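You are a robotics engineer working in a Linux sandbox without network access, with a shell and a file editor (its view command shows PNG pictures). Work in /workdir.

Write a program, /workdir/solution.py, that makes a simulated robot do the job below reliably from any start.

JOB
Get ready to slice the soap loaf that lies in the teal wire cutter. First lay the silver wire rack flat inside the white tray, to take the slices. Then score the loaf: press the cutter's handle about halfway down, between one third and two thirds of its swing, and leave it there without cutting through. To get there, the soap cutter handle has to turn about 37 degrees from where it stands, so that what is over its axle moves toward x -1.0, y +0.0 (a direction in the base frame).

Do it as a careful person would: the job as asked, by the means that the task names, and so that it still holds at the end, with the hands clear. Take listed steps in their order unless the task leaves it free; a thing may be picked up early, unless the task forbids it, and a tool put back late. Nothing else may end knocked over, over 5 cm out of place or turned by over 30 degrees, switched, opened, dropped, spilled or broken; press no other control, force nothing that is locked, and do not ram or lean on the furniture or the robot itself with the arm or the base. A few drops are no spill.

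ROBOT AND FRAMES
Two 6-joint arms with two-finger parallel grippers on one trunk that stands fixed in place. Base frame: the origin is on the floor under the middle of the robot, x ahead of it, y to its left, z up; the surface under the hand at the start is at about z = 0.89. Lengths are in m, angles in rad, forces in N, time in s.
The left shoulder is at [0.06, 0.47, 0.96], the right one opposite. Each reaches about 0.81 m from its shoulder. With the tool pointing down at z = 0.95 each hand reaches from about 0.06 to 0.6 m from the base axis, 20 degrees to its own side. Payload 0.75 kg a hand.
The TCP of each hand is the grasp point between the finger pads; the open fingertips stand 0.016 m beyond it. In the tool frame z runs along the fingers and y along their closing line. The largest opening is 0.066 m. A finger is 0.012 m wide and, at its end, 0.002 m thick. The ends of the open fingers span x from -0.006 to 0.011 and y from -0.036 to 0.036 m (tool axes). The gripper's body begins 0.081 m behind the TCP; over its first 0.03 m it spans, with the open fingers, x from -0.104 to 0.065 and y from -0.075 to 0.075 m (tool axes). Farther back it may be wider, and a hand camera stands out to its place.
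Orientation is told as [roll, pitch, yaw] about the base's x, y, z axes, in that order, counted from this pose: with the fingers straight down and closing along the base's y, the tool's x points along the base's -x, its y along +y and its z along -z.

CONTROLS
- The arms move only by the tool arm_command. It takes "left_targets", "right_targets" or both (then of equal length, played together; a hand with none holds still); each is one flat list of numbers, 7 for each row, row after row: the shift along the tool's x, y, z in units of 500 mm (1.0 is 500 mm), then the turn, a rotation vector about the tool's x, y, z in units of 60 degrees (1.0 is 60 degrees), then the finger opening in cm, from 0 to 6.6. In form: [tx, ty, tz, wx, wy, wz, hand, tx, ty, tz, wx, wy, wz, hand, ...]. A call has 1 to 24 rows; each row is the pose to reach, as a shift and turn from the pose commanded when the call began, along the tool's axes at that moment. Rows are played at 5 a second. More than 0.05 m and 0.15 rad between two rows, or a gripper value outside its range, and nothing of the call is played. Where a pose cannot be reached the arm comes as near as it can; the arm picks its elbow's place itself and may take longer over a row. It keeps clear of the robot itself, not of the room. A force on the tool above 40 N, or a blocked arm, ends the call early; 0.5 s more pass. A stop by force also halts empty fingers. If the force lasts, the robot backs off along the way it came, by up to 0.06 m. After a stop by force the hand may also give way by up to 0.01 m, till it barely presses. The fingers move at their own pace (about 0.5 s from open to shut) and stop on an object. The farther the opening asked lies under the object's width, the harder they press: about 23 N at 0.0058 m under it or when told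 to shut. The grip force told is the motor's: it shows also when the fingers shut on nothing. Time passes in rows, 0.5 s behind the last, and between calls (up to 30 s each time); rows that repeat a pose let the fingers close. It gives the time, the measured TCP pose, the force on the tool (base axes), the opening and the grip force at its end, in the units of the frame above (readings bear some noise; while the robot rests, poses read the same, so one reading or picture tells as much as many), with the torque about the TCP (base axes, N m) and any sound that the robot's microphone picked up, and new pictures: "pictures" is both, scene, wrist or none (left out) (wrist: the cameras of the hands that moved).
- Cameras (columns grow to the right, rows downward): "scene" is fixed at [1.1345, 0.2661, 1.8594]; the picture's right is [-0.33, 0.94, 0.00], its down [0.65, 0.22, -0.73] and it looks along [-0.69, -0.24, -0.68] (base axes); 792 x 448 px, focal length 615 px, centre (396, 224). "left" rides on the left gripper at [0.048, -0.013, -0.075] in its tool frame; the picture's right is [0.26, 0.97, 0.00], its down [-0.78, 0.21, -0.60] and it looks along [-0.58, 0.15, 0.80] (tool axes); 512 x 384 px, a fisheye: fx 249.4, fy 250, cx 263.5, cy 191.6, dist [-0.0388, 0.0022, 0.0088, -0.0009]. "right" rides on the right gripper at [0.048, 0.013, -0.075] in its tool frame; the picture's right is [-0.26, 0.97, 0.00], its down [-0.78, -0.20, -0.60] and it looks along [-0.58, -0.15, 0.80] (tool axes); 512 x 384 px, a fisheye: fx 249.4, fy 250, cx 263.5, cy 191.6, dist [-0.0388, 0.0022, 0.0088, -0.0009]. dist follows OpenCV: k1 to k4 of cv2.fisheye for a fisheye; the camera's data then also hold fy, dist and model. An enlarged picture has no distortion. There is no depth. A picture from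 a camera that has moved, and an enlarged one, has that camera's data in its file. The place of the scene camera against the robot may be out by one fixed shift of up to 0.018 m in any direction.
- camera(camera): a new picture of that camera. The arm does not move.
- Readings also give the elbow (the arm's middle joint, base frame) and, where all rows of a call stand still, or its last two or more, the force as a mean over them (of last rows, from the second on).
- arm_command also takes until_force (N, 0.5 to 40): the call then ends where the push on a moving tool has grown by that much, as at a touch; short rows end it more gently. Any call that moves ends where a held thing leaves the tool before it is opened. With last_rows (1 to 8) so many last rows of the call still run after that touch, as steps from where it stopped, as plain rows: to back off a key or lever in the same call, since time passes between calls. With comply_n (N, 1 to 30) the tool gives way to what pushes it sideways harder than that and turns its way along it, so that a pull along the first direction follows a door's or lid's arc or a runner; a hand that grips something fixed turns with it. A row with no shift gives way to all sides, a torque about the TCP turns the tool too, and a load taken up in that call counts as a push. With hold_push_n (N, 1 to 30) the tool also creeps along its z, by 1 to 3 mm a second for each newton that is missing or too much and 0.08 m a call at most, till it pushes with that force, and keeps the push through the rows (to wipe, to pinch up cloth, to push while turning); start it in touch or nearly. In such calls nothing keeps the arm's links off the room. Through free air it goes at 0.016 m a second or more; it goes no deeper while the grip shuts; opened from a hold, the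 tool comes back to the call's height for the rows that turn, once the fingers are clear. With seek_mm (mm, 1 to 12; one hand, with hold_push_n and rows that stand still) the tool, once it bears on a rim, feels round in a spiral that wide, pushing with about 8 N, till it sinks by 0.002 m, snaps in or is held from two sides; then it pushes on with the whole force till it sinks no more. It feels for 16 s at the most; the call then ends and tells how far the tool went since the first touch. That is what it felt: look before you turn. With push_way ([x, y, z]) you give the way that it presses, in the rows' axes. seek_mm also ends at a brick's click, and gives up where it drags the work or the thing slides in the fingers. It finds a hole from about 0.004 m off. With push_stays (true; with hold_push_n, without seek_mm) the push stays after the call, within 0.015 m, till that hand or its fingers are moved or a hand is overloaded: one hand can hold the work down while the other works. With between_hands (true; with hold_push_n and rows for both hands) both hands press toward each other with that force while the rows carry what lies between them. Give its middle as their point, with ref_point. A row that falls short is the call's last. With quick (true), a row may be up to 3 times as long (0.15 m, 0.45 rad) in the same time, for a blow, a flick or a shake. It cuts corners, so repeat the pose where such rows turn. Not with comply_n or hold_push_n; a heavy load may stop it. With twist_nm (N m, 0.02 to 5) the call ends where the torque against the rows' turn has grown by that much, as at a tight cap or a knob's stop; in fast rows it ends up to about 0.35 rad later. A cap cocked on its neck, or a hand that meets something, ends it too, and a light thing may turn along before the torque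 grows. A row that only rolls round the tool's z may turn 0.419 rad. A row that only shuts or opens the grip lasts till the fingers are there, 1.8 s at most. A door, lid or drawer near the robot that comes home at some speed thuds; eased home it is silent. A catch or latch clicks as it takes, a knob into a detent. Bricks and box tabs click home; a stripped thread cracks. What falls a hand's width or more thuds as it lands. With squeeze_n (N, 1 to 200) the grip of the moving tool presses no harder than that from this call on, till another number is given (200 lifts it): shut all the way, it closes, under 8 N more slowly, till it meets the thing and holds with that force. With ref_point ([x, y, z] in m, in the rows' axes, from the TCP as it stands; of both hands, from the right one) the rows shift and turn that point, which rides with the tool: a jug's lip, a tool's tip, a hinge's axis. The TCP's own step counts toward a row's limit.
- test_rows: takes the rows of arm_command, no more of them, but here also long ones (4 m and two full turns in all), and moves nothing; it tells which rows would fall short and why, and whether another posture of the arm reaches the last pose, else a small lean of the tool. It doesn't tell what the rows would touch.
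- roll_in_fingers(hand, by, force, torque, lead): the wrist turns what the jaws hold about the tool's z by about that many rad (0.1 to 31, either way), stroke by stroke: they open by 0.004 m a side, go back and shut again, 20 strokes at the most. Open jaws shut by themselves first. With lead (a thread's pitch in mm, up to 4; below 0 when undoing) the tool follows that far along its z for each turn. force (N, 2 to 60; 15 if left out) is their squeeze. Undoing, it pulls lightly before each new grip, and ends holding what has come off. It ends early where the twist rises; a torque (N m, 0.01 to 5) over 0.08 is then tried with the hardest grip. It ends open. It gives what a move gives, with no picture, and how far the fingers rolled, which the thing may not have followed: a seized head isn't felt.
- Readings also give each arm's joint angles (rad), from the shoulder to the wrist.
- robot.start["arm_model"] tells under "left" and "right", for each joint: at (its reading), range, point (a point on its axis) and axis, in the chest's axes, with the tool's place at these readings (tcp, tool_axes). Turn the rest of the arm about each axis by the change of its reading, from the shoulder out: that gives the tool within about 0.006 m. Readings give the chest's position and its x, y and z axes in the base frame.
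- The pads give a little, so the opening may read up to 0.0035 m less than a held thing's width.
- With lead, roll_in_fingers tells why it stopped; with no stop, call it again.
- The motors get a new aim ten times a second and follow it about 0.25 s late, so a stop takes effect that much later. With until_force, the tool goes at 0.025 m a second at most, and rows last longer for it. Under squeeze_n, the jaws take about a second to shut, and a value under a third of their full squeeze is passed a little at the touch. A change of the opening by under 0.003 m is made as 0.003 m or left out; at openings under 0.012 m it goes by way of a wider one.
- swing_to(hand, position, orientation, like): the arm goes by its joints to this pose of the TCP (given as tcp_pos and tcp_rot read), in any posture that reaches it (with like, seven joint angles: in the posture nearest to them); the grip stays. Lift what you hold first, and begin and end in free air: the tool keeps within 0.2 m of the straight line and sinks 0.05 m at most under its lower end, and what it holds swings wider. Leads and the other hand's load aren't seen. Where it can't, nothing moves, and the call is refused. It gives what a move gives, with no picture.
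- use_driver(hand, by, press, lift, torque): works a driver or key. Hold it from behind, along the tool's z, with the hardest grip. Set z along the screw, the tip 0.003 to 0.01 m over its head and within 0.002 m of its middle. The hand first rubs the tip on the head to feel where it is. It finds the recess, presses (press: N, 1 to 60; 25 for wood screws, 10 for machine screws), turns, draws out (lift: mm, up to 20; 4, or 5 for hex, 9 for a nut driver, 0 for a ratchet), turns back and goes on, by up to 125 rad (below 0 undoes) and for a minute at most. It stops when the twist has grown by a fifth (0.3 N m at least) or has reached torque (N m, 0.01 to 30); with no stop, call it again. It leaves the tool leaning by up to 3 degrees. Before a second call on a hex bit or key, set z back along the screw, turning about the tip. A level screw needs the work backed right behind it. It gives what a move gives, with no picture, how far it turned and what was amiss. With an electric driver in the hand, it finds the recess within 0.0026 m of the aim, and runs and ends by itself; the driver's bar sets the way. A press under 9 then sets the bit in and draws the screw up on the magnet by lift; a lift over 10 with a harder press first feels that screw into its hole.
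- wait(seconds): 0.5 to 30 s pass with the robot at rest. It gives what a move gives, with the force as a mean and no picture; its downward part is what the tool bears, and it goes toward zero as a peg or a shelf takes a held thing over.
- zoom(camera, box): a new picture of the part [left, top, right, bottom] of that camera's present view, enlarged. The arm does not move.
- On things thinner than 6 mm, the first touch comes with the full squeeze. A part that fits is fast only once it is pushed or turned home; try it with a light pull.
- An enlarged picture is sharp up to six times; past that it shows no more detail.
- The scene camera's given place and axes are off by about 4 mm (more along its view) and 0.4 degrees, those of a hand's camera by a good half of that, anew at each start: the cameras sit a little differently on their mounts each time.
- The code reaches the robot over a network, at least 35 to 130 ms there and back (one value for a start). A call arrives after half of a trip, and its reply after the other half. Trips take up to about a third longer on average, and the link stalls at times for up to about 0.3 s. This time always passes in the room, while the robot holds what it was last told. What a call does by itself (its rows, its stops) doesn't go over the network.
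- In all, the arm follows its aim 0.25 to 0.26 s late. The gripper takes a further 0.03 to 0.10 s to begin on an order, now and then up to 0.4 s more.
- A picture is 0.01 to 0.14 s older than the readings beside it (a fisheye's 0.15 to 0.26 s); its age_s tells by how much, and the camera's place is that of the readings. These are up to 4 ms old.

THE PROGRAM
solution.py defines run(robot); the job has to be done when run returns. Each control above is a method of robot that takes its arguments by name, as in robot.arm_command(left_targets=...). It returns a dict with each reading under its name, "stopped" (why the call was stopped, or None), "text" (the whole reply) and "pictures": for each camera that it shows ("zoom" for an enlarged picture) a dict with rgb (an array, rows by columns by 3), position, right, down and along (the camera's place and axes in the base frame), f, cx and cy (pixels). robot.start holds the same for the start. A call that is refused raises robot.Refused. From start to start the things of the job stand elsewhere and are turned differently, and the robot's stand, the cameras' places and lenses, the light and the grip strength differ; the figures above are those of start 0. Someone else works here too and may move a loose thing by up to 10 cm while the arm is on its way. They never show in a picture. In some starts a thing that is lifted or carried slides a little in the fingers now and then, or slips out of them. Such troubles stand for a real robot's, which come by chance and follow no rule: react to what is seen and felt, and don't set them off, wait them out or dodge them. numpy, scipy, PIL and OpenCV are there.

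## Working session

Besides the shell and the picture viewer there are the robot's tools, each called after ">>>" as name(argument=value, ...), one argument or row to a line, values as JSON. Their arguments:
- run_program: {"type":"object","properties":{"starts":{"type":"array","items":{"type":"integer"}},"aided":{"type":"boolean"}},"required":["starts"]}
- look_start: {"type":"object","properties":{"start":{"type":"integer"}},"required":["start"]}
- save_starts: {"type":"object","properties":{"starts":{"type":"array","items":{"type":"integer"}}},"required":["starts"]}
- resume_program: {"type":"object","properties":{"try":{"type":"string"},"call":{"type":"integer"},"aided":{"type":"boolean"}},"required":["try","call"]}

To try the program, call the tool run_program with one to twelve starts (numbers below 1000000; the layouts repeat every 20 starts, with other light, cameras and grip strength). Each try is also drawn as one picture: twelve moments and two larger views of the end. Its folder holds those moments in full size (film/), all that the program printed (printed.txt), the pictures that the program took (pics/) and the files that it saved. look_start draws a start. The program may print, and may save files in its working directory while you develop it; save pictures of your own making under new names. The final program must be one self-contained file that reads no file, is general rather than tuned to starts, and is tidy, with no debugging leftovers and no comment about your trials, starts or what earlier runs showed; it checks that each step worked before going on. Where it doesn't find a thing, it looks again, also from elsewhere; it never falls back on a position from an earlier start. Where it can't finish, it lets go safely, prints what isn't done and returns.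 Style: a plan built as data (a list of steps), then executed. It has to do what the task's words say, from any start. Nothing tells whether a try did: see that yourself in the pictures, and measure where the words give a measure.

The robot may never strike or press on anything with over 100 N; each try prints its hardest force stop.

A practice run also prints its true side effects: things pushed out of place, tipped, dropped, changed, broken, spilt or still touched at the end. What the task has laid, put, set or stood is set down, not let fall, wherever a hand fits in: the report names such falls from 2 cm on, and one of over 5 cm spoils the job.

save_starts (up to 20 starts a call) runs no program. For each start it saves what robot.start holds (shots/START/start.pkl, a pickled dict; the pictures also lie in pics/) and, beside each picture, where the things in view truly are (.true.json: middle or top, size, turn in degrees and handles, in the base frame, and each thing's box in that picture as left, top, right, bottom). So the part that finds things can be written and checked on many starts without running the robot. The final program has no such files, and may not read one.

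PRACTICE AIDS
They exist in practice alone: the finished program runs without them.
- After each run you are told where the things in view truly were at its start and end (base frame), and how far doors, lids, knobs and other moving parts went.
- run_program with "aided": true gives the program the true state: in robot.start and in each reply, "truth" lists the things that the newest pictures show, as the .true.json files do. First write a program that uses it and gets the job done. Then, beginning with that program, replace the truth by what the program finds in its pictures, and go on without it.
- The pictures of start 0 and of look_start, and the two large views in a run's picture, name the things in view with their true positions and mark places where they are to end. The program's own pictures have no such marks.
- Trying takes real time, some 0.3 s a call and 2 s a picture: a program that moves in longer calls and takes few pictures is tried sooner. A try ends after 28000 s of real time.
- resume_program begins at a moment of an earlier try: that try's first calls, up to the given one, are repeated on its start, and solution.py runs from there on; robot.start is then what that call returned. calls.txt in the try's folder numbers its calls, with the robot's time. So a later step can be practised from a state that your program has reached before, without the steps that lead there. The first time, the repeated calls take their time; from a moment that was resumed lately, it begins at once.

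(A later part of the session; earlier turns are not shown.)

```bash
cd /workdir && cut -c1-230 runs/011_start2/log.txt | head -150
```

```text
cutter [0.5851 0.1013 0.9266 rpy [0.1 0.  0.2]] 74.7 (0.78, 0.97)
tray [0.3790 -0.2967 0.9110 rpy [ 0.   0.  90.4]] [0.3810 -0.2948 0.9110 rpy [-0.  -0.  90.4]] ([9.8, 4.4, 5.5, 14.8], 1.0)
rack in scene [0.6650 -0.2904 0.9101 rpy [  0.8   3.3 -82.4]] (115.4, 118, 20.3, 22) beyond rim 0.239
== reach_over_rack
plan (False, -1, 0, -3, 3, -1, 0.084, 0.088) [0.5850 -0.2904 0.9101 rpy [  0.8   3.3 -89.6]]
  r t=11.3 aim [ 0.464 -0.301  1.058] off [-3.  1. -1.] [-0.  0.  0.] d=0.513 F=[-17.  -6.  -9.] w=0.066 
  r t=13.3 aim [ 0.574 -0.309  1.028] off [-1.  2. -1.] [-0.  0.  0.] d=0.586 F=[-30.  -8. -12.] w=0.066 
rack [0.6719 -0.2975 0.9056 rpy [ -2.8  -3.9 -81.1]] (79.6, 85, 11.5, 12)
plan (False, -1, 0, -3, 9, -1, 0.075, 0.097) [0.5919 -0.2975 0.9056 rpy [ -2.8  -3.9 -85.3]]
  r t=17.0 aim [ 0.593 -0.308  0.996] off [ 0. -1.  1.] [ 0.  0. -0.] d=0.586 F=[-10.  -4.   1.] w=0.066 
rack [0.6732 -0.2965 0.9062 rpy [ -2.4  -3.5 -81. ]] (86.2, 90, 14.6, 15)
plan (False, -1, 0, -3, 9, -1, 0.075, 0.097) [0.5932 -0.2965 0.9062 rpy [ -2.4  -3.5 -85.3]]
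== enter_rack
  r t=21.1 aim [ 0.614 -0.301  0.943] off [-2. -1. -2.] [-1.  1. -0.] d=0.586 F=[-30. -10.  -5.] w=0.0201 
rack [0.6747 -0.2931 0.9077 rpy [ -3.2  -3.7 -80.9]] (51.9, 55, 8.0, 8)
   miss [-3.2 -4.5 23.7] lean [ -3.  -9. -81.]
  r t=24.4 aim [ 0.619 -0.298  0.934] off [-1. -2. -2.] [-1.  1. -0.] d=0.589 F=[-30. -11.  -5.] w=0.0201 
rack [0.6753 -0.2928 0.9078 rpy [ -2.9  -3.3 -80.7]] (50.3, 54, 8.0, 8)
   miss [-0.6 -0.6 14.3] lean [ -2.  -9. -81.]
  r t=27.5 aim [ 0.621 -0.297  0.92 ] off [ 1. -0.  3.] [-0. -0. -0.] d=0.587 F=[7. 3. 6.] w=0.0201 
rack [0.6754 -0.2927 0.9074 rpy [ -2.7  -3.1 -80.6]] (47.3, 50, 7.9, 8)
   miss [1.1 3.3 5.1] lean [ -2.  -9. -80.]
  r t=30.6 aim [ 0.619 -0.298  0.915] off [ 0.  1. -6.] [-0.  1.  0.] d=0.583 F=[10.  3.  3.] w=0.0201 
rack [0.6759 -0.2919 0.9075 rpy [ -2.9  -3.  -80.2]] (41.4, 45, 6.0, 6)
   miss [ 0.5 -2.6 -9. ] lean [ -2.  -9. -81.]
  r t=33.8 aim [ 0.62  -0.299  0.924] off [-1.  1. -8.] [-1.  1.  0.] d=0.587 F=[-26.  -7.  -6.] w=0.0201 
rack [0.6758 -0.2921 0.9077 rpy [ -3.   -3.  -80.4]] (42.6, 46, 7.0, 7)
   miss [ 0.7 -1.6 -1.7] lean [ -2.  -9. -81.]
== pinch_rack
  r t=37.4 aim [ 0.62  -0.299  0.924] off [-1.  0. -7.] [-1.  1.  0.] d=0.587 F=[-20.  -6.  -0.] w=0.0022 
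   hold [0.6747 -0.2929 0.9081 rpy [ -3.2  -3.1 -80.9]] (30.6, 32, 3.0, 3)
   slid [1.4 1.2 0. ] [-0.2  0.1  0.4] 0.0022
pinched 0.0022 32.9 [0.0034 -0.0540 0.0154 rpy [171.1   2.2   0.2]] [3.  0.3 6.9]
== match_frames
tray now [0.3802 -0.2956 0.9109 rpy [-0.  -0.  90.5]] ([9.3, 6.5, 6.5, 12.7], 0.78)
offset [ 0.0098 -0.0021 -0.0031] [0.6650 -0.2907 0.9105 rpy [  0.    0.  -81.8]] (106.1, 118, 14.7, 22)
== move_rack
  r t=40.9 aim [ 0.599 -0.298  0.927] off [  2.  -2. -18.] [-1.  1. -0.] d=0.579 F=[32.  9.  2.] w=0.0022 
  r t=41.9 aim [ 0.599 -0.298  0.938] off [ -1.  -3. -24.] [-1.  2. -0.] d=0.582 F=[-4. -2. -4.] w=0.0022 
  r t=42.9 aim [ 0.599 -0.298  0.945] off [ -1.  -3. -25.] [-1.  3. -0.] d=0.584 F=[-7. -4. -6.] w=0.0022 
  r t=44.0 aim [ 0.579 -0.298  0.945] off [  2.  -1. -22.] [-1.  2.  0.] d=0.574 F=[30.  9.  1.] w=0.0022 
  r t=45.2 aim [ 0.559 -0.298  0.942] off [  1.  -1. -19.] [-1.  2.  0.] d=0.562 F=[30. 10.  2.] w=0.0022 
  r t=46.4 aim [ 0.539 -0.298  0.939] off [  0.  -2. -19.] [-1.  2.  0.] d=0.550 F=[28.  9.  2.] w=0.0022 
height 0.0021
  r t=47.8 aim [ 0.539 -0.298  0.919] off [ 1. -1. -1.] [-0.  0.  0.] d=0.544 F=[19.  7. 12.] w=0.0022 
height 0.0005
  r t=48.7 aim [ 0.54  -0.298  0.918] off [0. 0. 0.] [-0.  0.  0.] d=0.544 F=[ 7.  2. 10.] w=0.0022 
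  r t=50.3 aim [ 0.54  -0.298  0.918] off [ 1.  0. -1.] [-0.  0.  0.] d=0.544 F=[4. 1. 4.] w=0.0102 
  r t=52.1 aim [ 0.543 -0.297  0.977] off [-1. -0. -9.] [-1.  1.  0.] d=0.568 F=[-18.  -7.  -8.] w=0.0102 
  r t=57.5 aim [ 0.352 -0.371  1.174] off [ 5.  5. -5.] [-0.  0.  0.] d=0.517 F=[15.  5. 11.] w=0.0102 
  r t=59.1 aim [ 0.3   -0.47   1.193] off [ 5.  1. -3.] [-0.  0.  0.] d=0.496 F=[13.  1. 11.] w=0.0102 
cutter [0.5851 0.1014 0.9263 rpy [ 0.1 -0.   0.2]] 74.6 (0.77, 0.96)
tray [0.3791 -0.2968 0.9110 rpy [ 0.   0.  90.6]] [0.3809 -0.2972 0.9110 rpy [-0.  -0.  90.4]] ([3.3, 9.8, 5.8, 14.7], 1.0)
rack in scene [0.5833 -0.2951 0.9097 rpy [  0.5   3.3 -88.1]] (114.7, 118, 19.3, 22) beyond rim 0.146
== reach_over_rack
plan (True, -1, 0, 0, 0, -1, 0.089, 0.09) [0.3907 -0.2993 0.9114 rpy [ 0.   0.  90.4]]
  r t=71.2 aim [ 0.504 -0.303  1.043] off [-3.  0. -1.] [-0.  0. -0.] d=0.548 F=[-21.  -5. -10.] w=0.066 
  r t=72.8 aim [ 0.561 -0.306  1.025] off [-1.  1. -2.] [-0.  0. -0.] d=0.586 F=[-30.  -9. -12.] w=0.066 
rack [0.5906 -0.3040 0.9083 rpy [ -2.3  -3.  -86.1]] (90.4, 93, 14.0, 14)
plan (True, -1, 0, 0, 3, -1, 0.085, 0.089) [0.3907 -0.2993 0.9114 rpy [ 0.   0.  90.4]]
  r t=76.2 aim [ 0.57  -0.304  0.997] off [ 1. -0.  0.] [-0.  0. -0.] d=0.586 F=[-14.  -6.  -3.] w=0.066 
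rack [0.5917 -0.3032 0.9096 rpy [ -2.3  -2.8 -86.2]] (90.3, 93, 13.9, 14)
plan (True, -1, 0, 0, 3, -1, 0.085, 0.089) [0.3907 -0.2993 0.9114 rpy [ 0.   0.  90.4]]
== enter_rack
  r t=80.2 aim [ 0.591 -0.297  0.945] off [-2. -1. -2.] [-0.  0.  0.] d=0.588 F=[-30. -10.  -6.] w=0.0128 
rack [0.5939 -0.3000 0.9108 rpy [ -2.7  -2.9 -86.1]] (40.2, 43, 5.0, 5)
   miss [-2.8 -4.7 25.1] lean [  0.  -3. -87.]
  r t=83.4 aim [ 0.596 -0.295  0.935] off [-2. -2. -2.] [-0.  0.  0.] d=0.590 F=[-30. -10.  -5.] w=0.0128 
rack [0.5943 -0.2991 0.9110 rpy [ -2.3  -2.9 -86.1]] (39.9, 42, 3.0, 3)
   miss [-1.9 -0.  15.2] lean [  0.  -2. -88.]
  r t=86.5 aim [ 0.596 -0.294  0.92 ] off [ 2. -2.  3.] [-0. -0.  0.] d=0.586 F=[7. 2. 7.] w=0.0128 
rack [0.5945 -0.2987 0.9107 rpy [ -2.3  -2.8 -85.9]] (39.9, 42, 4.0, 4)
   miss [-0.3  3.4  4.9] lean [  0.  -3. -87.]
  r t=89.1 aim [ 0.592 -0.294  0.915] off [ 2. -1. -4.] [-0.  0.  0.] d=0.582 F=[26.  8. 10.] w=0.0126 
rack [0.5948 -0.2977 0.9104 rpy [ -2.2  -2.9 -85.8]] (34.0, 36, 3.0, 3)
   miss [-0.2  0.2 -7.2] lean [  0.  -3. -87.]
  r t=92.3 aim [ 0.592 -0.293  0.922] off [ -1.  -2. -10.] [-1.  1.  0.] d=0.584 F=[-20.  -7.  -6.] w=0.0128 
rack [0.5915 -0.2971 0.9108 rpy [ -2.1  -3.1 -86.2]] (33.5, 35, 3.0, 3)
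   miss [-1.3 -0.1 -6.6] lean [  0.  -2. -88.]
  r t=95.5 aim [ 0.592 -0.292  0.929] off [-0. -2. -9.] [-1.  1. -0.] d=0.586 F=[-24.  -8.  -6.] w=0.0128 
rack [0.5913 -0.2970 0.9107 rpy [ -2.1  -3.2 -86.3]] (37.5, 39, 3.0, 3)
   miss [-0.1  0.6  1.4] lean [  0.  -2. -88.]
== pinch_rack
  r t=98.7 aim [ 0.592 -0.292  0.929] off [-0. -1. -8.] [-0.  1.  0.] d=0.586 F=[-13.  -5.   1.] w=0.0015 
   hold [0.5915 -0.2961 0.9108 rpy [ -1.9  -3.  -86. ]] (22.9, 23, 0.0, 0)
   slid [-0.  -0.4  0.6] [ 0.2 -0.2 -0.4] 0.0015
pinched 0.0015 33.2 [0.0037 0.0003 0.0105 rpy [178.4  -0.2  -0.1]] [ 3.7  0.3 10.5]
== match_frames
tray now [0.3804 -0.2955 0.9109 rpy [-0.  -0.  90.4]] ([9.6, 6.1, 8.0, 12.8], 0.75)
offset [ 0.0103 -0.0051 -0.0004] [0.5814 -0.2919 0.9105 rpy [  0.    0.  -87.1]] (88.0, 118, 14.5, 22)
== move_rack
  r t=103.0 aim [ 0.589 -0.294  0.964] off [ 2.  1. -6.] [-0.  0.  0.] d=0.602 F=[15.  6.  3.] w=0.0015 
   hold [0.5899 -0.2960 0.9463 rpy [ -4.3  -3.7 -85.9]] (22.8, 23, 0.0, 0)
   slid [ 0.  -0.2 -0.3] [-1.7  0.2  0.3] 0.0015
  r t=105.0 aim [ 0.565 -0.295  0.961] off [  1.  -1. -18.] [-1.  2. -0.] d=0.578 F=[ 7.  1. -3.] w=0.0015 
  r t=106.2 aim [ 0.541 -0.297  0.973] off [  2.  -1. -20.] [-1.  2.  0.] d=0.559 F=[29. 10.  3.] w=0.0015 
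  r t=107.3 aim [ 0.517 -0.298  0.975] off [  2.  -1. -17.] [-1.  2.  0.] d=0.537 F=[26.  9.  2.] w=0.0015 
   hold [0.5178 -0.3027 0.9484 rpy [ -4.1  -2.6 -89.1]] (22.5, 23, 0.0, 0)
   slid [-0.  -0.   0.2] [-0.2 -1.3 -0.2] 0.0015
  r t=109.3 aim [ 0.492 -0.298  0.973] off [  1.  -1. -16.] [-1.  2.  0.] d=0.515 F=[22.  8.  1.] w=0.0015 
  r t=110.5 aim [ 0.467 -0.298  0.971] off [  1.  -1. -13.] [-1.  2.  0.] d=0.494 F=[21.  8.  2.] w=0.0015 
  r t=111.6 aim [ 0.442 -0.298  0.969] off [  2.  -1. -12.] [-1.  1.  0.] d=0.473 F=[19.  8.  1.] w=0.0015 
   hold [0.4433 -0.3017 0.9474 rpy [ -3.3  -4.  -89.6]] (22.6, 23, 0.0, 0)
   slid [ 0.  -0.1 -0.3] [0.1 0.2 0.1] 0.0015
  r t=113.7 aim [ 0.416 -0.298  0.967] off [  2.  -1. -10.] [-1.  1.  0.] d=0.452 F=[18.  9.  1.] w=0.0015 
  r t=114.8 aim [ 0.391 -0.298  0.965] off [ 1. -0. -9.] [-1.  1.  0.] d=0.432 F=[16.  8.  0.] w=0.0015 
   hold [0.3921 -0.3018 0.9477 rpy [ -2.5  -3.6 -89.6]] (23.0, 23, 0.0, 0)
   slid [ 0.   0.  -0.3] [ 0.4 -0.5 -0. ] 0.0015
tray now [0.3731 -0.2965 0.9109 rpy [-0.  -0.  91.5]] ([9.6, 6.4, 14.9, 6.5], 0.8)
height 0.0328
  r t=118.0 aim [ 0.391 -0.298  0.924] off [1. 0. 4.] [-0. -0.  0.] d=0.414 F=[3. 2. 6.] w=0.0015 
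height 0.0037
  r t=119.0 aim [ 0.391 -0.298  0.919] off [1. 0. 6.] [-0. -1.  0.] d=0.412 F=[ 3.  2. 15.] w=0.0015 
height 0.0004
  r t=119.9 aim [ 0.393 -0.298  0.924] off [-1. -1.  0.] [-0. -0.  0.] d=0.415 F=[-9. -7. -2.] w=0.0015 
  r t=121.5 aim [ 0.393 -0.298  0.924] off [-1. -1.  0.] [-0. -0.  0.] d=0.415 F=[-8. -3.  0.] w=0.0105 
  r t=123.5 aim [ 0.392 -0.295  0.984] off [ -1.  -2. -13.] [-1.  2.  0.] d=0.443 F=[ -1.  -2. -10.] w=0.0105 
  r t=128.9 aim [ 0.3   -0.47   1.193] off [ 5.  3. -2.] [-0.  0.  0.] d=0.496 F=[12.  1. 12.] w=0.0105 
  r t=129.7 aim [ 0.3   -0.47   1.193] off [ 5.  2. -2.] [-0.  0. -0.] d=0.496 F=[13.  0. 11.] w=0.0105 
cutter [0.5852 0.1014 0.9269 rpy [0.1 0.  0.2]] 74.7 (0.77, 0.96)
tray [0.3734 -0.2975 0.9110 rpy [ 0.   0.  91.5]] [0.3755 -0.2956 0.9110 rpy [-0.  -0.  91.5]] ([9.7, 4.8, 4.4, 14.8], 0.94)
rack in scene [0.3802 -0.2979 0.9139 rpy [  0.6   2.1 -92.3]] (114.3, 118, 19.1, 22) beyond rim -0.034
cutter [0.5852 0.1013 0.9266 rpy [0.1 0.  0.2]] 74.6 (0.77, 0.96)
== reach_handle
  l t=139.4 aim [0.51  0.207 1.245] off [-3. -1. -2.] [ 1.  0. -0.] d=0.538 F=[-13.   6. -13.] w=0.066 
bar [0.6024 0.164  1.1806] (0.58, 0.91) miss [10.2 13.6 69.9]
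  l t=142.6 aim [0.571 0.187 1.211] off [-2. -1. -4.] [ 1.  1. -0.] d=0.559 F=[-16.   8. -10.] w=0.066 
bar [0.6001 0.1622 1.1831] (0.62, 0.88) miss [-4.7  2.2 -4. ]
  l t=145.6 aim [0.603 0.164 1.187] off [-0.  2. -3.] [ 1. -0. -0.] d=0.575 F=[-14.   8.  -6.] w=0.05 
== grip_handle
bar [0.6023 0.1624 1.1822] (0.46, 0.91) miss [-1.3 -1.9  2.6]
  l t=147.8 aim [0.603 0.164 1.185] off [0. 1. 1.] [ 1. -0. -0.] d=0.573 F=[1. 1. 5.] w=0.05 
  l t=149.4 aim [0.603 0.164 1.185] off [ 2.  1. -2.] [-0.  1.  1.] d=0.573 F=[ 5. -3.  9.] w=0.0172 
== press_handle
angle 74.6 0.0172
  l t=154.4 aim [0.441 0.164 1.124] off [11.  2.  9.] [-0. -2.  1.] d=0.432 F=[ 27. -15.  15.] w=0.0136 
angle 37.7 0.0136
  l t=155.8 aim [0.451 0.166 1.136] off [ 1. -0. -4.] [-0.  0.  1.] d=0.445 F=[-2.  4. -3.] w=0.0129 
  l t=157.3 aim [0.451 0.166 1.136] off [-1.  0. -5.] [1. 0. 0.] d=0.445 F=[-5.  5. -7.] w=0.0563 
  l t=159.9 aim [0.389 0.204 1.201] off [  3.  -3. -12.] [1. 1. 0.] d=0.444 F=[ 4. -2. -5.] w=0.0563 
  l t=164.1 aim [0.3   0.47  1.193] off [-2. -0.  0.] [ 0. -0. -0.] d=0.496 F=[ -9.  -1. -12.] w=0.0563 
cutter [0.5856 0.1009 0.9268 rpy [0.  0.  0.2]] 38.7 (0.73, 0.88)
```

>>> run_program(
  starts=[9,10,11,12,13,14],
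)

```text
start 9: the program ran to its end; ended at 98 s after 61 calls; force stops 1, the hardest at 40 N; side effects: none; picture: runs/012_start9/film.png
truly, at the start (base frame, m): wire drying rack middle [0.634, -0.316, 0.901], turned -118.0 degrees; white drying tray top [0.39, -0.3, 0.894], turned 90.0 degrees; soap cutter handle middle [0.636, 0.1, 1.049], turned to 74.0 degrees (shut 0.0, open 74.0); alcohol spray bottle trigger middle [0.38, -0.609, 1.07], turned to -0.0 degrees (shut 0.0, open 20.0); soap loaf middle [0.442, 0.504, 0.939], turned -166.0 degrees; alcohol spray bottle middle [0.38, -0.64, 1.002], turned -90.0 degrees; soap loaf middle [0.471, 0.411, 0.939], turned -166.0 degrees; drying tray middle [0.39, -0.3, 0.901], turned 90.0 degrees; scrap tub middle [0.4, 0.74, 0.93], turned 93.0 degrees
truly, at the end (base frame, m): wire drying rack middle [0.389, -0.304, 0.905], turned -83.0 degrees; white drying tray top [0.39, -0.3, 0.894], turned 90.0 degrees; soap cutter handle middle [0.561, 0.1, 1.048], turned to 38.9 degrees (shut 0.0, open 74.0); alcohol spray bottle trigger middle [0.38, -0.609, 1.07], turned to -0.0 degrees (shut 0.0, open 20.0); alcohol spray bottle middle [0.38, -0.64, 1.002], turned -90.0 degrees; soap loaf middle [0.442, 0.504, 0.939], turned -166.0 degrees; tenth wire peg middle [0.447, 0.22, 1.077], turned to -0.0 degrees (shut 0.0, open 360.0); soap loaf middle [0.471, 0.411, 0.939], turned -166.0 degrees; ninth wire peg middle [0.447, 0.191, 1.077], turned to 0.0 degrees (shut 0.0, open 360.0); drying tray middle [0.39, -0.3, 0.901], turned 90.0 degrees; eighth wire peg middle [0.447, 0.163, 1.077], turned to -0.0 degrees (shut 0.0, open 360.0); seventh wire peg middle [0.447, 0.134, 1.077], turned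 to -0.0 degrees (shut 0.0, open 360.0); scrap tub middle [0.4, 0.74, 0.93], turned 93.0 degrees; sixth wire peg middle [0.447, 0.106, 1.077], turned to 0.0 degrees (shut 0.0, open 360.0)
truly, parts that move: soap cutter handle turns from 0 (shut) to 74 (open) degrees: 74 at the start, 38.9 to 74 on the way, 38.9 at the end; alcohol spray bottle trigger turns from 0 (shut) to 20 (open) degrees: -0 at the start, -0 to -0 on the way, -0 at the end; first wire peg turns from 0 (shut) to 360 (open) degrees: 0 at the start, 0 to 0 on the way, 0 at the end; kitchen scale tare button slides from 0 (shut) to 2 (open) mm: -0 at the start, -0 to -0 on the way, -0 at the end; second wire peg turns from 0 (shut) to 360 (open) degrees: -0 at the start, -0 to -0 on the way, -0 at the end; tenth wire peg turns from 0 (shut) to 360 (open) degrees: -0 at the start, -0 to -0 on the way, -0 at the end; ninth wire peg turns from 0 (shut) to 360 (open) degrees: 0 at the start, 0 to 0 on the way, 0 at the end; eleventh wire peg turns from 0 (shut) to 360 (open) degrees: -0 at the start, -0 to -0 on the way, -0 at the end
Done: lay the wire rack flat inside the tray
Done: press the cutter's handle halfway down

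start 10: the program ran to its end; ended at 100 s after 60 calls; force stops 0; side effects: none; picture: runs/012_start10/film.png
truly, at the start (base frame, m): wire drying rack middle [0.592, -0.219, 0.901], turned -96.0 degrees; white drying tray top [0.363, -0.239, 0.894], turned 96.0 degrees; soap cutter handle middle [0.636, 0.15, 1.049], turned to 74.0 degrees (shut 0.0, open 74.0); alcohol spray bottle trigger middle [0.38, -0.559, 1.07], turned to -0.0 degrees (shut 0.0, open 20.0); alcohol spray bottle middle [0.38, -0.59, 1.002], turned -90.0 degrees; soap loaf middle [0.442, 0.554, 0.939], turned -166.0 degrees; soap loaf middle [0.471, 0.461, 0.939], turned -166.0 degrees; drying tray middle [0.363, -0.239, 0.901], turned 96.0 degrees; scrap tub middle [0.4, 0.79, 0.93], turned 93.0 degrees; soap loaf middle [0.519, 0.153, 0.954], turned 90.0 degrees
truly, at the end (base frame, m): wire drying rack middle [0.364, -0.24, 0.905], turned -83.0 degrees; white drying tray top [0.363, -0.239, 0.894], turned 96.0 degrees; soap cutter handle middle [0.559, 0.15, 1.048], turned to 38.0 degrees (shut 0.0, open 74.0); alcohol spray bottle trigger middle [0.38, -0.559, 1.07], turned to -0.0 degrees (shut 0.0, open 20.0); alcohol spray bottle middle [0.38, -0.59, 1.002], turned -90.0 degrees; tenth wire peg middle [0.445, 0.27, 1.074], turned to -0.0 degrees (shut 0.0, open 360.0); ninth wire peg middle [0.445, 0.241, 1.074], turned to 0.0 degrees (shut 0.0, open 360.0); soap loaf middle [0.442, 0.554, 0.939], turned -166.0 degrees; soap loaf middle [0.471, 0.461, 0.939], turned -166.0 degrees; eighth wire peg middle [0.445, 0.213, 1.074], turned to -0.0 degrees (shut 0.0, open 360.0); seventh wire peg middle [0.445, 0.184, 1.074], turned to -0.0 degrees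 (shut 0.0, open 360.0); sixth wire peg middle [0.445, 0.156, 1.074], turned to 0.0 degrees (shut 0.0, open 360.0); drying tray middle [0.363, -0.239, 0.901], turned 96.0 degrees; fifth wire peg middle [0.445, 0.127, 1.074], turned to 0.0 degrees (shut 0.0, open 360.0); fourth wire peg middle [0.445, 0.098, 1.074], turned to -0.0 degrees (shut 0.0, open 360.0); scrap tub middle [0.4, 0.79, 0.93], turned 93.0 degrees
truly, parts that move: soap cutter handle turns from 0 (shut) to 74 (open) degrees: 74 at the start, 37.7 to 74.9 on the way, 38 at the end; alcohol spray bottle trigger turns from 0 (shut) to 20 (open) degrees: -0 at the start, -0 to -0 on the way, -0 at the end; first wire peg turns from 0 (shut) to 360 (open) degrees: 0 at the start, 0 to 0 on the way, 0 at the end; ninth wire peg turns from 0 (shut) to 360 (open) degrees: 0 at the start, 0 to 0 on the way, 0 at the end; tenth wire peg turns from 0 (shut) to 360 (open) degrees: -0 at the start, -0 to -0 on the way, -0 at the end; eighth wire peg turns from 0 (shut) to 360 (open) degrees: -0 at the start, -0 to -0 on the way, -0 at the end; eleventh wire peg turns from 0 (shut) to 360 (open) degrees: -0 at the start, -0 to -0 on the way, -0 at the end; seventh wire peg turns from 0 (shut) to 360 (open) degrees: -0 at the start, -0 to -0 on the way, -0 at the end
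Done: lay the wire rack flat inside the tray
Done: press the cutter's handle halfway down

start 11: the program ran to its end; ended at 136 s after 75 calls; force stops 0; side effects: none; picture: runs/012_start11/film.png
truly, at the start (base frame, m): wire drying rack middle [0.663, -0.086, 0.901], turned -176.0 degrees; white drying tray top [0.39, -0.2, 0.894], turned 90.0 degrees; soap cutter handle middle [0.636, 0.2, 1.049], turned to 74.0 degrees (shut 0.0, open 74.0); alcohol spray bottle trigger middle [0.38, -0.509, 1.07], turned to -0.0 degrees (shut 0.0, open 20.0); alcohol spray bottle middle [0.38, -0.54, 1.002], turned -90.0 degrees; soap loaf middle [0.471, 0.511, 0.939], turned -166.0 degrees; eleventh wire peg middle [0.559, 0.348, 1.138], turned to -0.0 degrees (shut 0.0, open 360.0); soap loaf middle [0.442, 0.604, 0.939], turned -166.0 degrees; tenth wire peg middle [0.559, 0.32, 1.138], turned to -0.0 degrees (shut 0.0, open 360.0); eighth wire peg middle [0.559, 0.263, 1.138], turned to -0.0 degrees (shut 0.0, open 360.0); seventh wire peg middle [0.559, 0.234, 1.138], turned to -0.0 degrees (shut 0.0, open 360.0); drying tray middle [0.39, -0.2, 0.901], turned 90.0 degrees; soap loaf middle [0.519, 0.203, 0.954], turned 90.0 degrees; fourth wire peg middle [0.559, 0.148, 1.138], turned to -0.0 degrees (shut 0.0, open 360.0); wire soap cutter middle [0.474, 0.2, 0.922], turned 90.0 degrees; third wire peg middle [0.559, 0.12, 1.138], turned to -0.0 degrees (shut 0.0, open 360.0)
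truly, at the end (base frame, m): wire drying rack middle [0.395, -0.202, 0.905], turned -86.0 degrees; white drying tray top [0.39, -0.2, 0.894], turned 90.0 degrees; soap cutter handle middle [0.559, 0.2, 1.047], turned to 37.8 degrees (shut 0.0, open 74.0); alcohol spray bottle trigger middle [0.38, -0.509, 1.07], turned to -0.0 degrees (shut 0.0, open 20.0); eleventh wire peg middle [0.444, 0.348, 1.074], turned to -0.0 degrees (shut 0.0, open 360.0); tenth wire peg middle [0.444, 0.32, 1.074], turned to -0.0 degrees (shut 0.0, open 360.0); alcohol spray bottle middle [0.38, -0.54, 1.002], turned -90.0 degrees; ninth wire peg middle [0.444, 0.291, 1.074], turned to 0.0 degrees (shut 0.0, open 360.0); eighth wire peg middle [0.444, 0.263, 1.074], turned to -0.0 degrees (shut 0.0, open 360.0); seventh wire peg middle [0.444, 0.234, 1.074], turned to -0.0 degrees (shut 0.0, open 360.0); soap loaf middle [0.471, 0.511, 0.939], turned -166.0 degrees; sixth wire peg middle [0.444, 0.205, 1.074], turned to 0.0 degrees (shut 0.0, open 360.0); soap loaf middle [0.442, 0.604, 0.939], turned -166.0 degrees; fifth wire peg middle [0.444, 0.177, 1.074], turned to 0.0 degrees (shut 0.0, open 360.0); fourth wire peg middle [0.444, 0.148, 1.074], turned to -0.0 degrees (shut 0.0, open 360.0); third wire peg middle [0.444, 0.12, 1.074], turned to -0.0 degrees (shut 0.0, open 360.0)
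truly, parts that move: soap cutter handle turns from 0 (shut) to 74 (open) degrees: 74 at the start, 37.3 to 74.2 on the way, 37.8 at the end; alcohol spray bottle trigger turns from 0 (shut) to 20 (open) degrees: -0 at the start, -0 to -0 on the way, -0 at the end; eleventh wire peg turns from 0 (shut) to 360 (open) degrees: -0 at the start, -0 to -0 on the way, -0 at the end; tenth wire peg turns from 0 (shut) to 360 (open) degrees: -0 at the start, -0 to -0 on the way, -0 at the end; eighth wire peg turns from 0 (shut) to 360 (open) degrees: -0 at the start, -0 to -0 on the way, -0 at the end; seventh wire peg turns from 0 (shut) to 360 (open) degrees: -0 at the start, -0 to -0 on the way, -0 at the end; fourth wire peg turns from 0 (shut) to 360 (open) degrees: -0 at the start, -0 to -0 on the way, -0 at the end; third wire peg turns from 0 (shut) to 360 (open) degrees: -0 at the start, -0 to -0 on the way, -0 at the end
Trouble: the rack has moved
Done: lay the wire rack flat inside the tray
Done: press the cutter's handle halfway down

start 12: the program ran to its end; ended at 123 s after 68 calls; force stops 0; side effects: none; picture: runs/012_start12/film.png
truly, at the start (base frame, m): wire drying rack middle [0.652, -0.235, 0.901], turned 150.0 degrees; white drying tray top [0.359, -0.305, 0.894], turned -85.0 degrees; soap cutter handle middle [0.636, 0.1, 1.049], turned to 74.0 degrees (shut 0.0, open 74.0); alcohol spray bottle trigger middle [0.38, -0.609, 1.07], turned to -0.0 degrees (shut 0.0, open 20.0); soap loaf middle [0.442, 0.504, 0.939], turned -166.0 degrees; alcohol spray bottle middle [0.38, -0.64, 1.002], turned -90.0 degrees; soap loaf middle [0.471, 0.411, 0.939], turned -166.0 degrees; drying tray middle [0.359, -0.305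, 0.901], turned -85.0 degrees; scrap tub middle [0.4, 0.74, 0.93], turned 93.0 degrees; sixth wire peg middle [0.559, 0.105, 1.138], turned to 0.0 degrees (shut 0.0, open 360.0)
truly, at the end (base frame, m): wire drying rack middle [0.359, -0.309, 0.905], turned 90.0 degrees; white drying tray top [0.359, -0.305, 0.894], turned -85.0 degrees; soap cutter handle middle [0.558, 0.1, 1.047], turned to 37.6 degrees (shut 0.0, open 74.0); alcohol spray bottle trigger middle [0.38, -0.609, 1.07], turned to -0.0 degrees (shut 0.0, open 20.0); alcohol spray bottle middle [0.38, -0.64, 1.002], turned -90.0 degrees; soap loaf middle [0.442, 0.504, 0.939], turned -166.0 degrees; tenth wire peg middle [0.444, 0.22, 1.074], turned to -0.0 degrees (shut 0.0, open 360.0); soap loaf middle [0.471, 0.411, 0.939], turned -166.0 degrees; ninth wire peg middle [0.444, 0.191, 1.074], turned to 0.0 degrees (shut 0.0, open 360.0); drying tray middle [0.359, -0.305, 0.901], turned -85.0 degrees; eighth wire peg middle [0.444, 0.163, 1.074], turned to -0.0 degrees (shut 0.0, open 360.0); seventh wire peg middle [0.444, 0.134, 1.074], turned to -0.0 degrees (shut 0.0, open 360.0); scrap tub middle [0.4, 0.74, 0.93], turned 93.0 degrees; sixth wire peg middle [0.444, 0.106, 1.074], turned to 0.0 degrees (shut 0.0, open 360.0)
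truly, parts that move: soap cutter handle turns from 0 (shut) to 74 (open) degrees: 74 at the start, 37.5 to 74.4 on the way, 37.6 at the end; alcohol spray bottle trigger turns from 0 (shut) to 20 (open) degrees: -0 at the start, -0 to -0 on the way, -0 at the end; sixth wire peg turns from 0 (shut) to 360 (open) degrees: 0 at the start, 0 to 0 on the way, 0 at the end; first wire peg turns from 0 (shut) to 360 (open) degrees: 0 at the start, 0 to 0 on the way, 0 at the end; kitchen scale tare button slides from 0 (shut) to 2 (open) mm: -0 at the start, -0 to -0 on the way, -0 at the end; ninth wire peg turns from 0 (shut) to 360 (open) degrees: 0 at the start, 0 to 0 on the way, 0 at the end; tenth wire peg turns from 0 (shut) to 360 (open) degrees: -0 at the start, -0 to -0 on the way, -0 at the end; eighth wire peg turns from 0 (shut) to 360 (open) degrees: -0 at the start, -0 to -0 on the way, -0 at the end
Trouble: the rack has moved
Done: lay the wire rack flat inside the tray
Done: press the cutter's handle halfway down

start 13: the program ran to its end; ended at 102 s after 68 calls; force stops 0; side effects: none; picture: runs/012_start13/film.png
truly, at the start (base frame, m): wire drying rack middle [0.684, -0.299, 0.901], turned -22.0 degrees; white drying tray top [0.39, -0.3, 0.894], turned 90.0 degrees; soap cutter handle middle [0.636, 0.1, 1.049], turned to 74.0 degrees (shut 0.0, open 74.0); alcohol spray bottle trigger middle [0.38, -0.609, 1.07], turned to -0.0 degrees (shut 0.0, open 20.0); soap loaf middle [0.442, 0.504, 0.939], turned -166.0 degrees; alcohol spray bottle middle [0.38, -0.64, 1.002], turned -90.0 degrees; soap loaf middle [0.471, 0.411, 0.939], turned -166.0 degrees; drying tray middle [0.39, -0.3, 0.901], turned 90.0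 degrees; tenth wire peg middle [0.559, 0.22, 1.138], turned to -0.0 degrees (shut 0.0, open 360.0); scrap tub middle [0.4, 0.74, 0.93], turned 93.0 degrees; seventh wire peg middle [0.559, 0.134, 1.138], turned to -0.0 degrees (shut 0.0, open 360.0); sixth wire peg middle [0.559, 0.105, 1.138], turned to 0.0 degrees (shut 0.0, open 360.0)
truly, at the end (base frame, m): wire drying rack middle [0.39, -0.304, 0.905], turned -92.0 degrees; white drying tray top [0.39, -0.3, 0.894], turned 90.0 degrees; soap cutter handle middle [0.559, 0.1, 1.048], turned to 38.0 degrees (shut 0.0, open 74.0); alcohol spray bottle trigger middle [0.38, -0.609, 1.07], turned to -0.0 degrees (shut 0.0, open 20.0); alcohol spray bottle middle [0.38, -0.64, 1.002], turned -90.0 degrees; soap loaf middle [0.442, 0.504, 0.939], turned -166.0 degrees; tenth wire peg middle [0.445, 0.22, 1.074], turned to -0.0 degrees (shut 0.0, open 360.0); soap loaf middle [0.471, 0.411, 0.939], turned -166.0 degrees; ninth wire peg middle [0.445, 0.191, 1.074], turned to 0.0 degrees (shut 0.0, open 360.0); drying tray middle [0.39, -0.3, 0.901], turned 90.0 degrees; eighth wire peg middle [0.445, 0.163, 1.074], turned to -0.0 degrees (shut 0.0, open 360.0); seventh wire peg middle [0.445, 0.134, 1.074], turned to -0.0 degrees (shut 0.0, open 360.0); scrap tub middle [0.4, 0.74, 0.93], turned 93.0 degrees
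truly, parts that move: soap cutter handle turns from 0 (shut) to 74 (open) degrees: 74 at the start, 37.8 to 74.6 on the way, 38 at the end; alcohol spray bottle trigger turns from 0 (shut) to 20 (open) degrees: -0 at the start, -0 to -0 on the way, -0 at the end; tenth wire peg turns from 0 (shut) to 360 (open) degrees: -0 at the start, -0 to -0 on the way, -0 at the end; seventh wire peg turns from 0 (shut) to 360 (open) degrees: -0 at the start, -0 to -0 on the way, -0 at the end; sixth wire peg turns from 0 (shut) to 360 (open) degrees: 0 at the start, 0 to 0 on the way, 0 at the end; first wire peg turns from 0 (shut) to 360 (open) degrees: 0 at the start, 0 to 0 on the way, 0 at the end; fifth wire peg turns from 0 (shut) to 360 (open) degrees: 0 at the start, 0 to 0 on the way, 0 at the end; kitchen scale tare button slides from 0 (shut) to 2 (open) mm: -0 at the start, -0 to -0 on the way, -0 at the end
Done: lay the wire rack flat inside the tray
Done: press the cutter's handle halfway down

start 14: the program ran to its end; ended at 99 s after 59 calls; force stops 0; side effects: none; picture: runs/012_start14/film.png
truly, at the start (base frame, m): wire drying rack middle [0.61, -0.25, 0.901], turned -104.0 degrees; white drying tray top [0.369, -0.334, 0.894], turned -87.0 degrees; soap cutter handle middle [0.636, 0.1, 1.049], turned to 74.0 degrees (shut 0.0, open 74.0); alcohol spray bottle trigger middle [0.38, -0.609, 1.07], turned to -0.0 degrees (shut 0.0, open 20.0); soap loaf middle [0.442, 0.504, 0.939], turned -166.0 degrees; alcohol spray bottle middle [0.38, -0.64, 1.002], turned -90.0 degrees; soap loaf middle [0.471, 0.411, 0.939], turned -166.0 degrees; drying tray middle [0.369, -0.334, 0.901], turned -87.0 degrees; scrap tub middle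 [0.4, 0.74, 0.93], turned 93.0 degrees; seventh wire peg middle [0.559, 0.134, 1.138], turned to -0.0 degrees (shut 0.0, open 360.0)
truly, at the end (base frame, m): wire drying rack middle [0.381, -0.33, 0.905], turned -90.0 degrees; white drying tray top [0.369, -0.334, 0.894], turned -86.0 degrees; soap cutter handle middle [0.559, 0.1, 1.047], turned to 37.8 degrees (shut 0.0, open 74.0); alcohol spray bottle trigger middle [0.38, -0.609, 1.07], turned to -0.0 degrees (shut 0.0, open 20.0); eleventh wire peg middle [0.444, 0.248, 1.074], turned to -0.0 degrees (shut 0.0, open 360.0); alcohol spray bottle middle [0.38, -0.64, 1.002], turned -90.0 degrees; soap loaf middle [0.442, 0.504, 0.939], turned -166.0 degrees; tenth wire peg middle [0.444, 0.22, 1.074], turned to -0.0 degrees (shut 0.0, open 360.0); soap loaf middle [0.471, 0.411, 0.939], turned -166.0 degrees; drying tray middle [0.369, -0.334, 0.901], turned -86.0 degrees; ninth wire peg middle [0.444, 0.191, 1.074], turned to 0.0 degrees (shut 0.0, open 360.0); eighth wire peg middle [0.444, 0.163, 1.074], turned to -0.0 degrees (shut 0.0, open 360.0); seventh wire peg middle [0.444, 0.134, 1.074], turned to -0.0 degrees (shut 0.0, open 360.0); scrap tub middle [0.4, 0.74, 0.93], turned 93.0 degrees; sixth wire peg middle [0.444, 0.105, 1.074], turned to 0.0 degrees (shut 0.0, open 360.0); fifth wire peg middle [0.444, 0.077, 1.074], turned to 0.0 degrees (shut 0.0, open 360.0)
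truly, parts that move: soap cutter handle turns from 0 (shut) to 74 (open) degrees: 74 at the start, 37.5 to 74.1 on the way, 37.8 at the end; alcohol spray bottle trigger turns from 0 (shut) to 20 (open) degrees: -0 at the start, -0 to -0 on the way, -0 at the end; seventh wire peg turns from 0 (shut) to 360 (open) degrees: -0 at the start, -0 to -0 on the way, -0 at the end; first wire peg turns from 0 (shut) to 360 (open) degrees: 0 at the start, 0 to 0 on the way, 0 at the end; second wire peg turns from 0 (shut) to 360 (open) degrees: -0 at the start, -0 to -0 on the way, -0 at the end; third wire peg turns from 0 (shut) to 360 (open) degrees: -0 at the start, -0 to -0 on the way, -0 at the end; fourth wire peg turns from 0 (shut) to 360 (open) degrees: -0 at the start, -0 to -0 on the way, -0 at the end; fifth wire peg turns from 0 (shut) to 360 (open) degrees: 0 at the start, 0 to 0 on the way, 0 at the end
Trouble: the wire is sliding out of the fingers
Done: lay the wire rack flat inside the tray
Done: press the cutter's handle halfway down
```

```bash
cd /workdir && python summ.py 012
```

```text
012_start9 rim0.237 
   [True,-1,0,-12,6,-1] n=3 w=0.0012 bite=10.0 off[-2,-11,0] z: 29 36 35 34 34 h33 h4 h3 h2 h-4 rim-0.031 
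   H 0.57 0.61 0.42 74.3/0.0155 F40 38.8/0.0109 end  38.6 (0.76, 0.95)
012_start10 rim0.194 
   [True,-1,0,-9,6,-1] n=3 w=0.0014 bite=8.1 off[-6,12,0] z: 32 36 35 37 33 h30 h4 h2 h0 rim-0.038 
   H 0.54 0.65 0.44 74.6/0.0174 37.4/0.0128 end  38.2 (0.78, 0.92)
012_start11 rim0.284 
   [False,1,0.055,-21,6,1] !!the rack has moved rim0.303 
   [True,1,0,-36,12,1] n=4 w=0.0015 bite=7.0 off[4,3,3] z: 43 35 36 35 34 h32 h2 h-2 rim-0.035 
   H 0.64 0.58 0.53 74.7/0.0186 37.9/0.0139 end  39.0 (0.61, 0.79)
012_start12 rim0.312 
   [True,1,0,-18,12,1] !!the rack has moved rim0.29 
   [True,1,0,-9,6,1] n=3 w=0.0014 bite=9.2 off[-4,3,-1] z: 35 39 38 35 38 h32 h5 h2 h0 rim-0.036 
   H 0.49 0.6 0.52 74.3/0.0176 37.9/0.0129 end  37.8 (0.75, 0.92)
012_start13 rim0.315 
   [True,-1,0,21,12,1] n=3 w=0.0017 bite=10.4 off[2,11,0] z: 33 38 38 38 33 36 45 32 h26 h4 h0 rim-0.039 
   H 0.55 0.59 0.47 74.7/0.0174 37.9/0.0137 end  38.3 (0.78, 0.94)
012_start14 rim0.217 
   [True,-1,0,-6,9,-1] n=5 w=0.0017 bite=6.7 off[-12,-15,1] z: 39 32 34 30 !!the wire is sliding out of the fingers h28 h4 h-1 rim-0.034 
   H 0.6 0.64 0.57 74.3/0.0166 37.9/0.0126 end  37.8 (0.55, 0.84)
```

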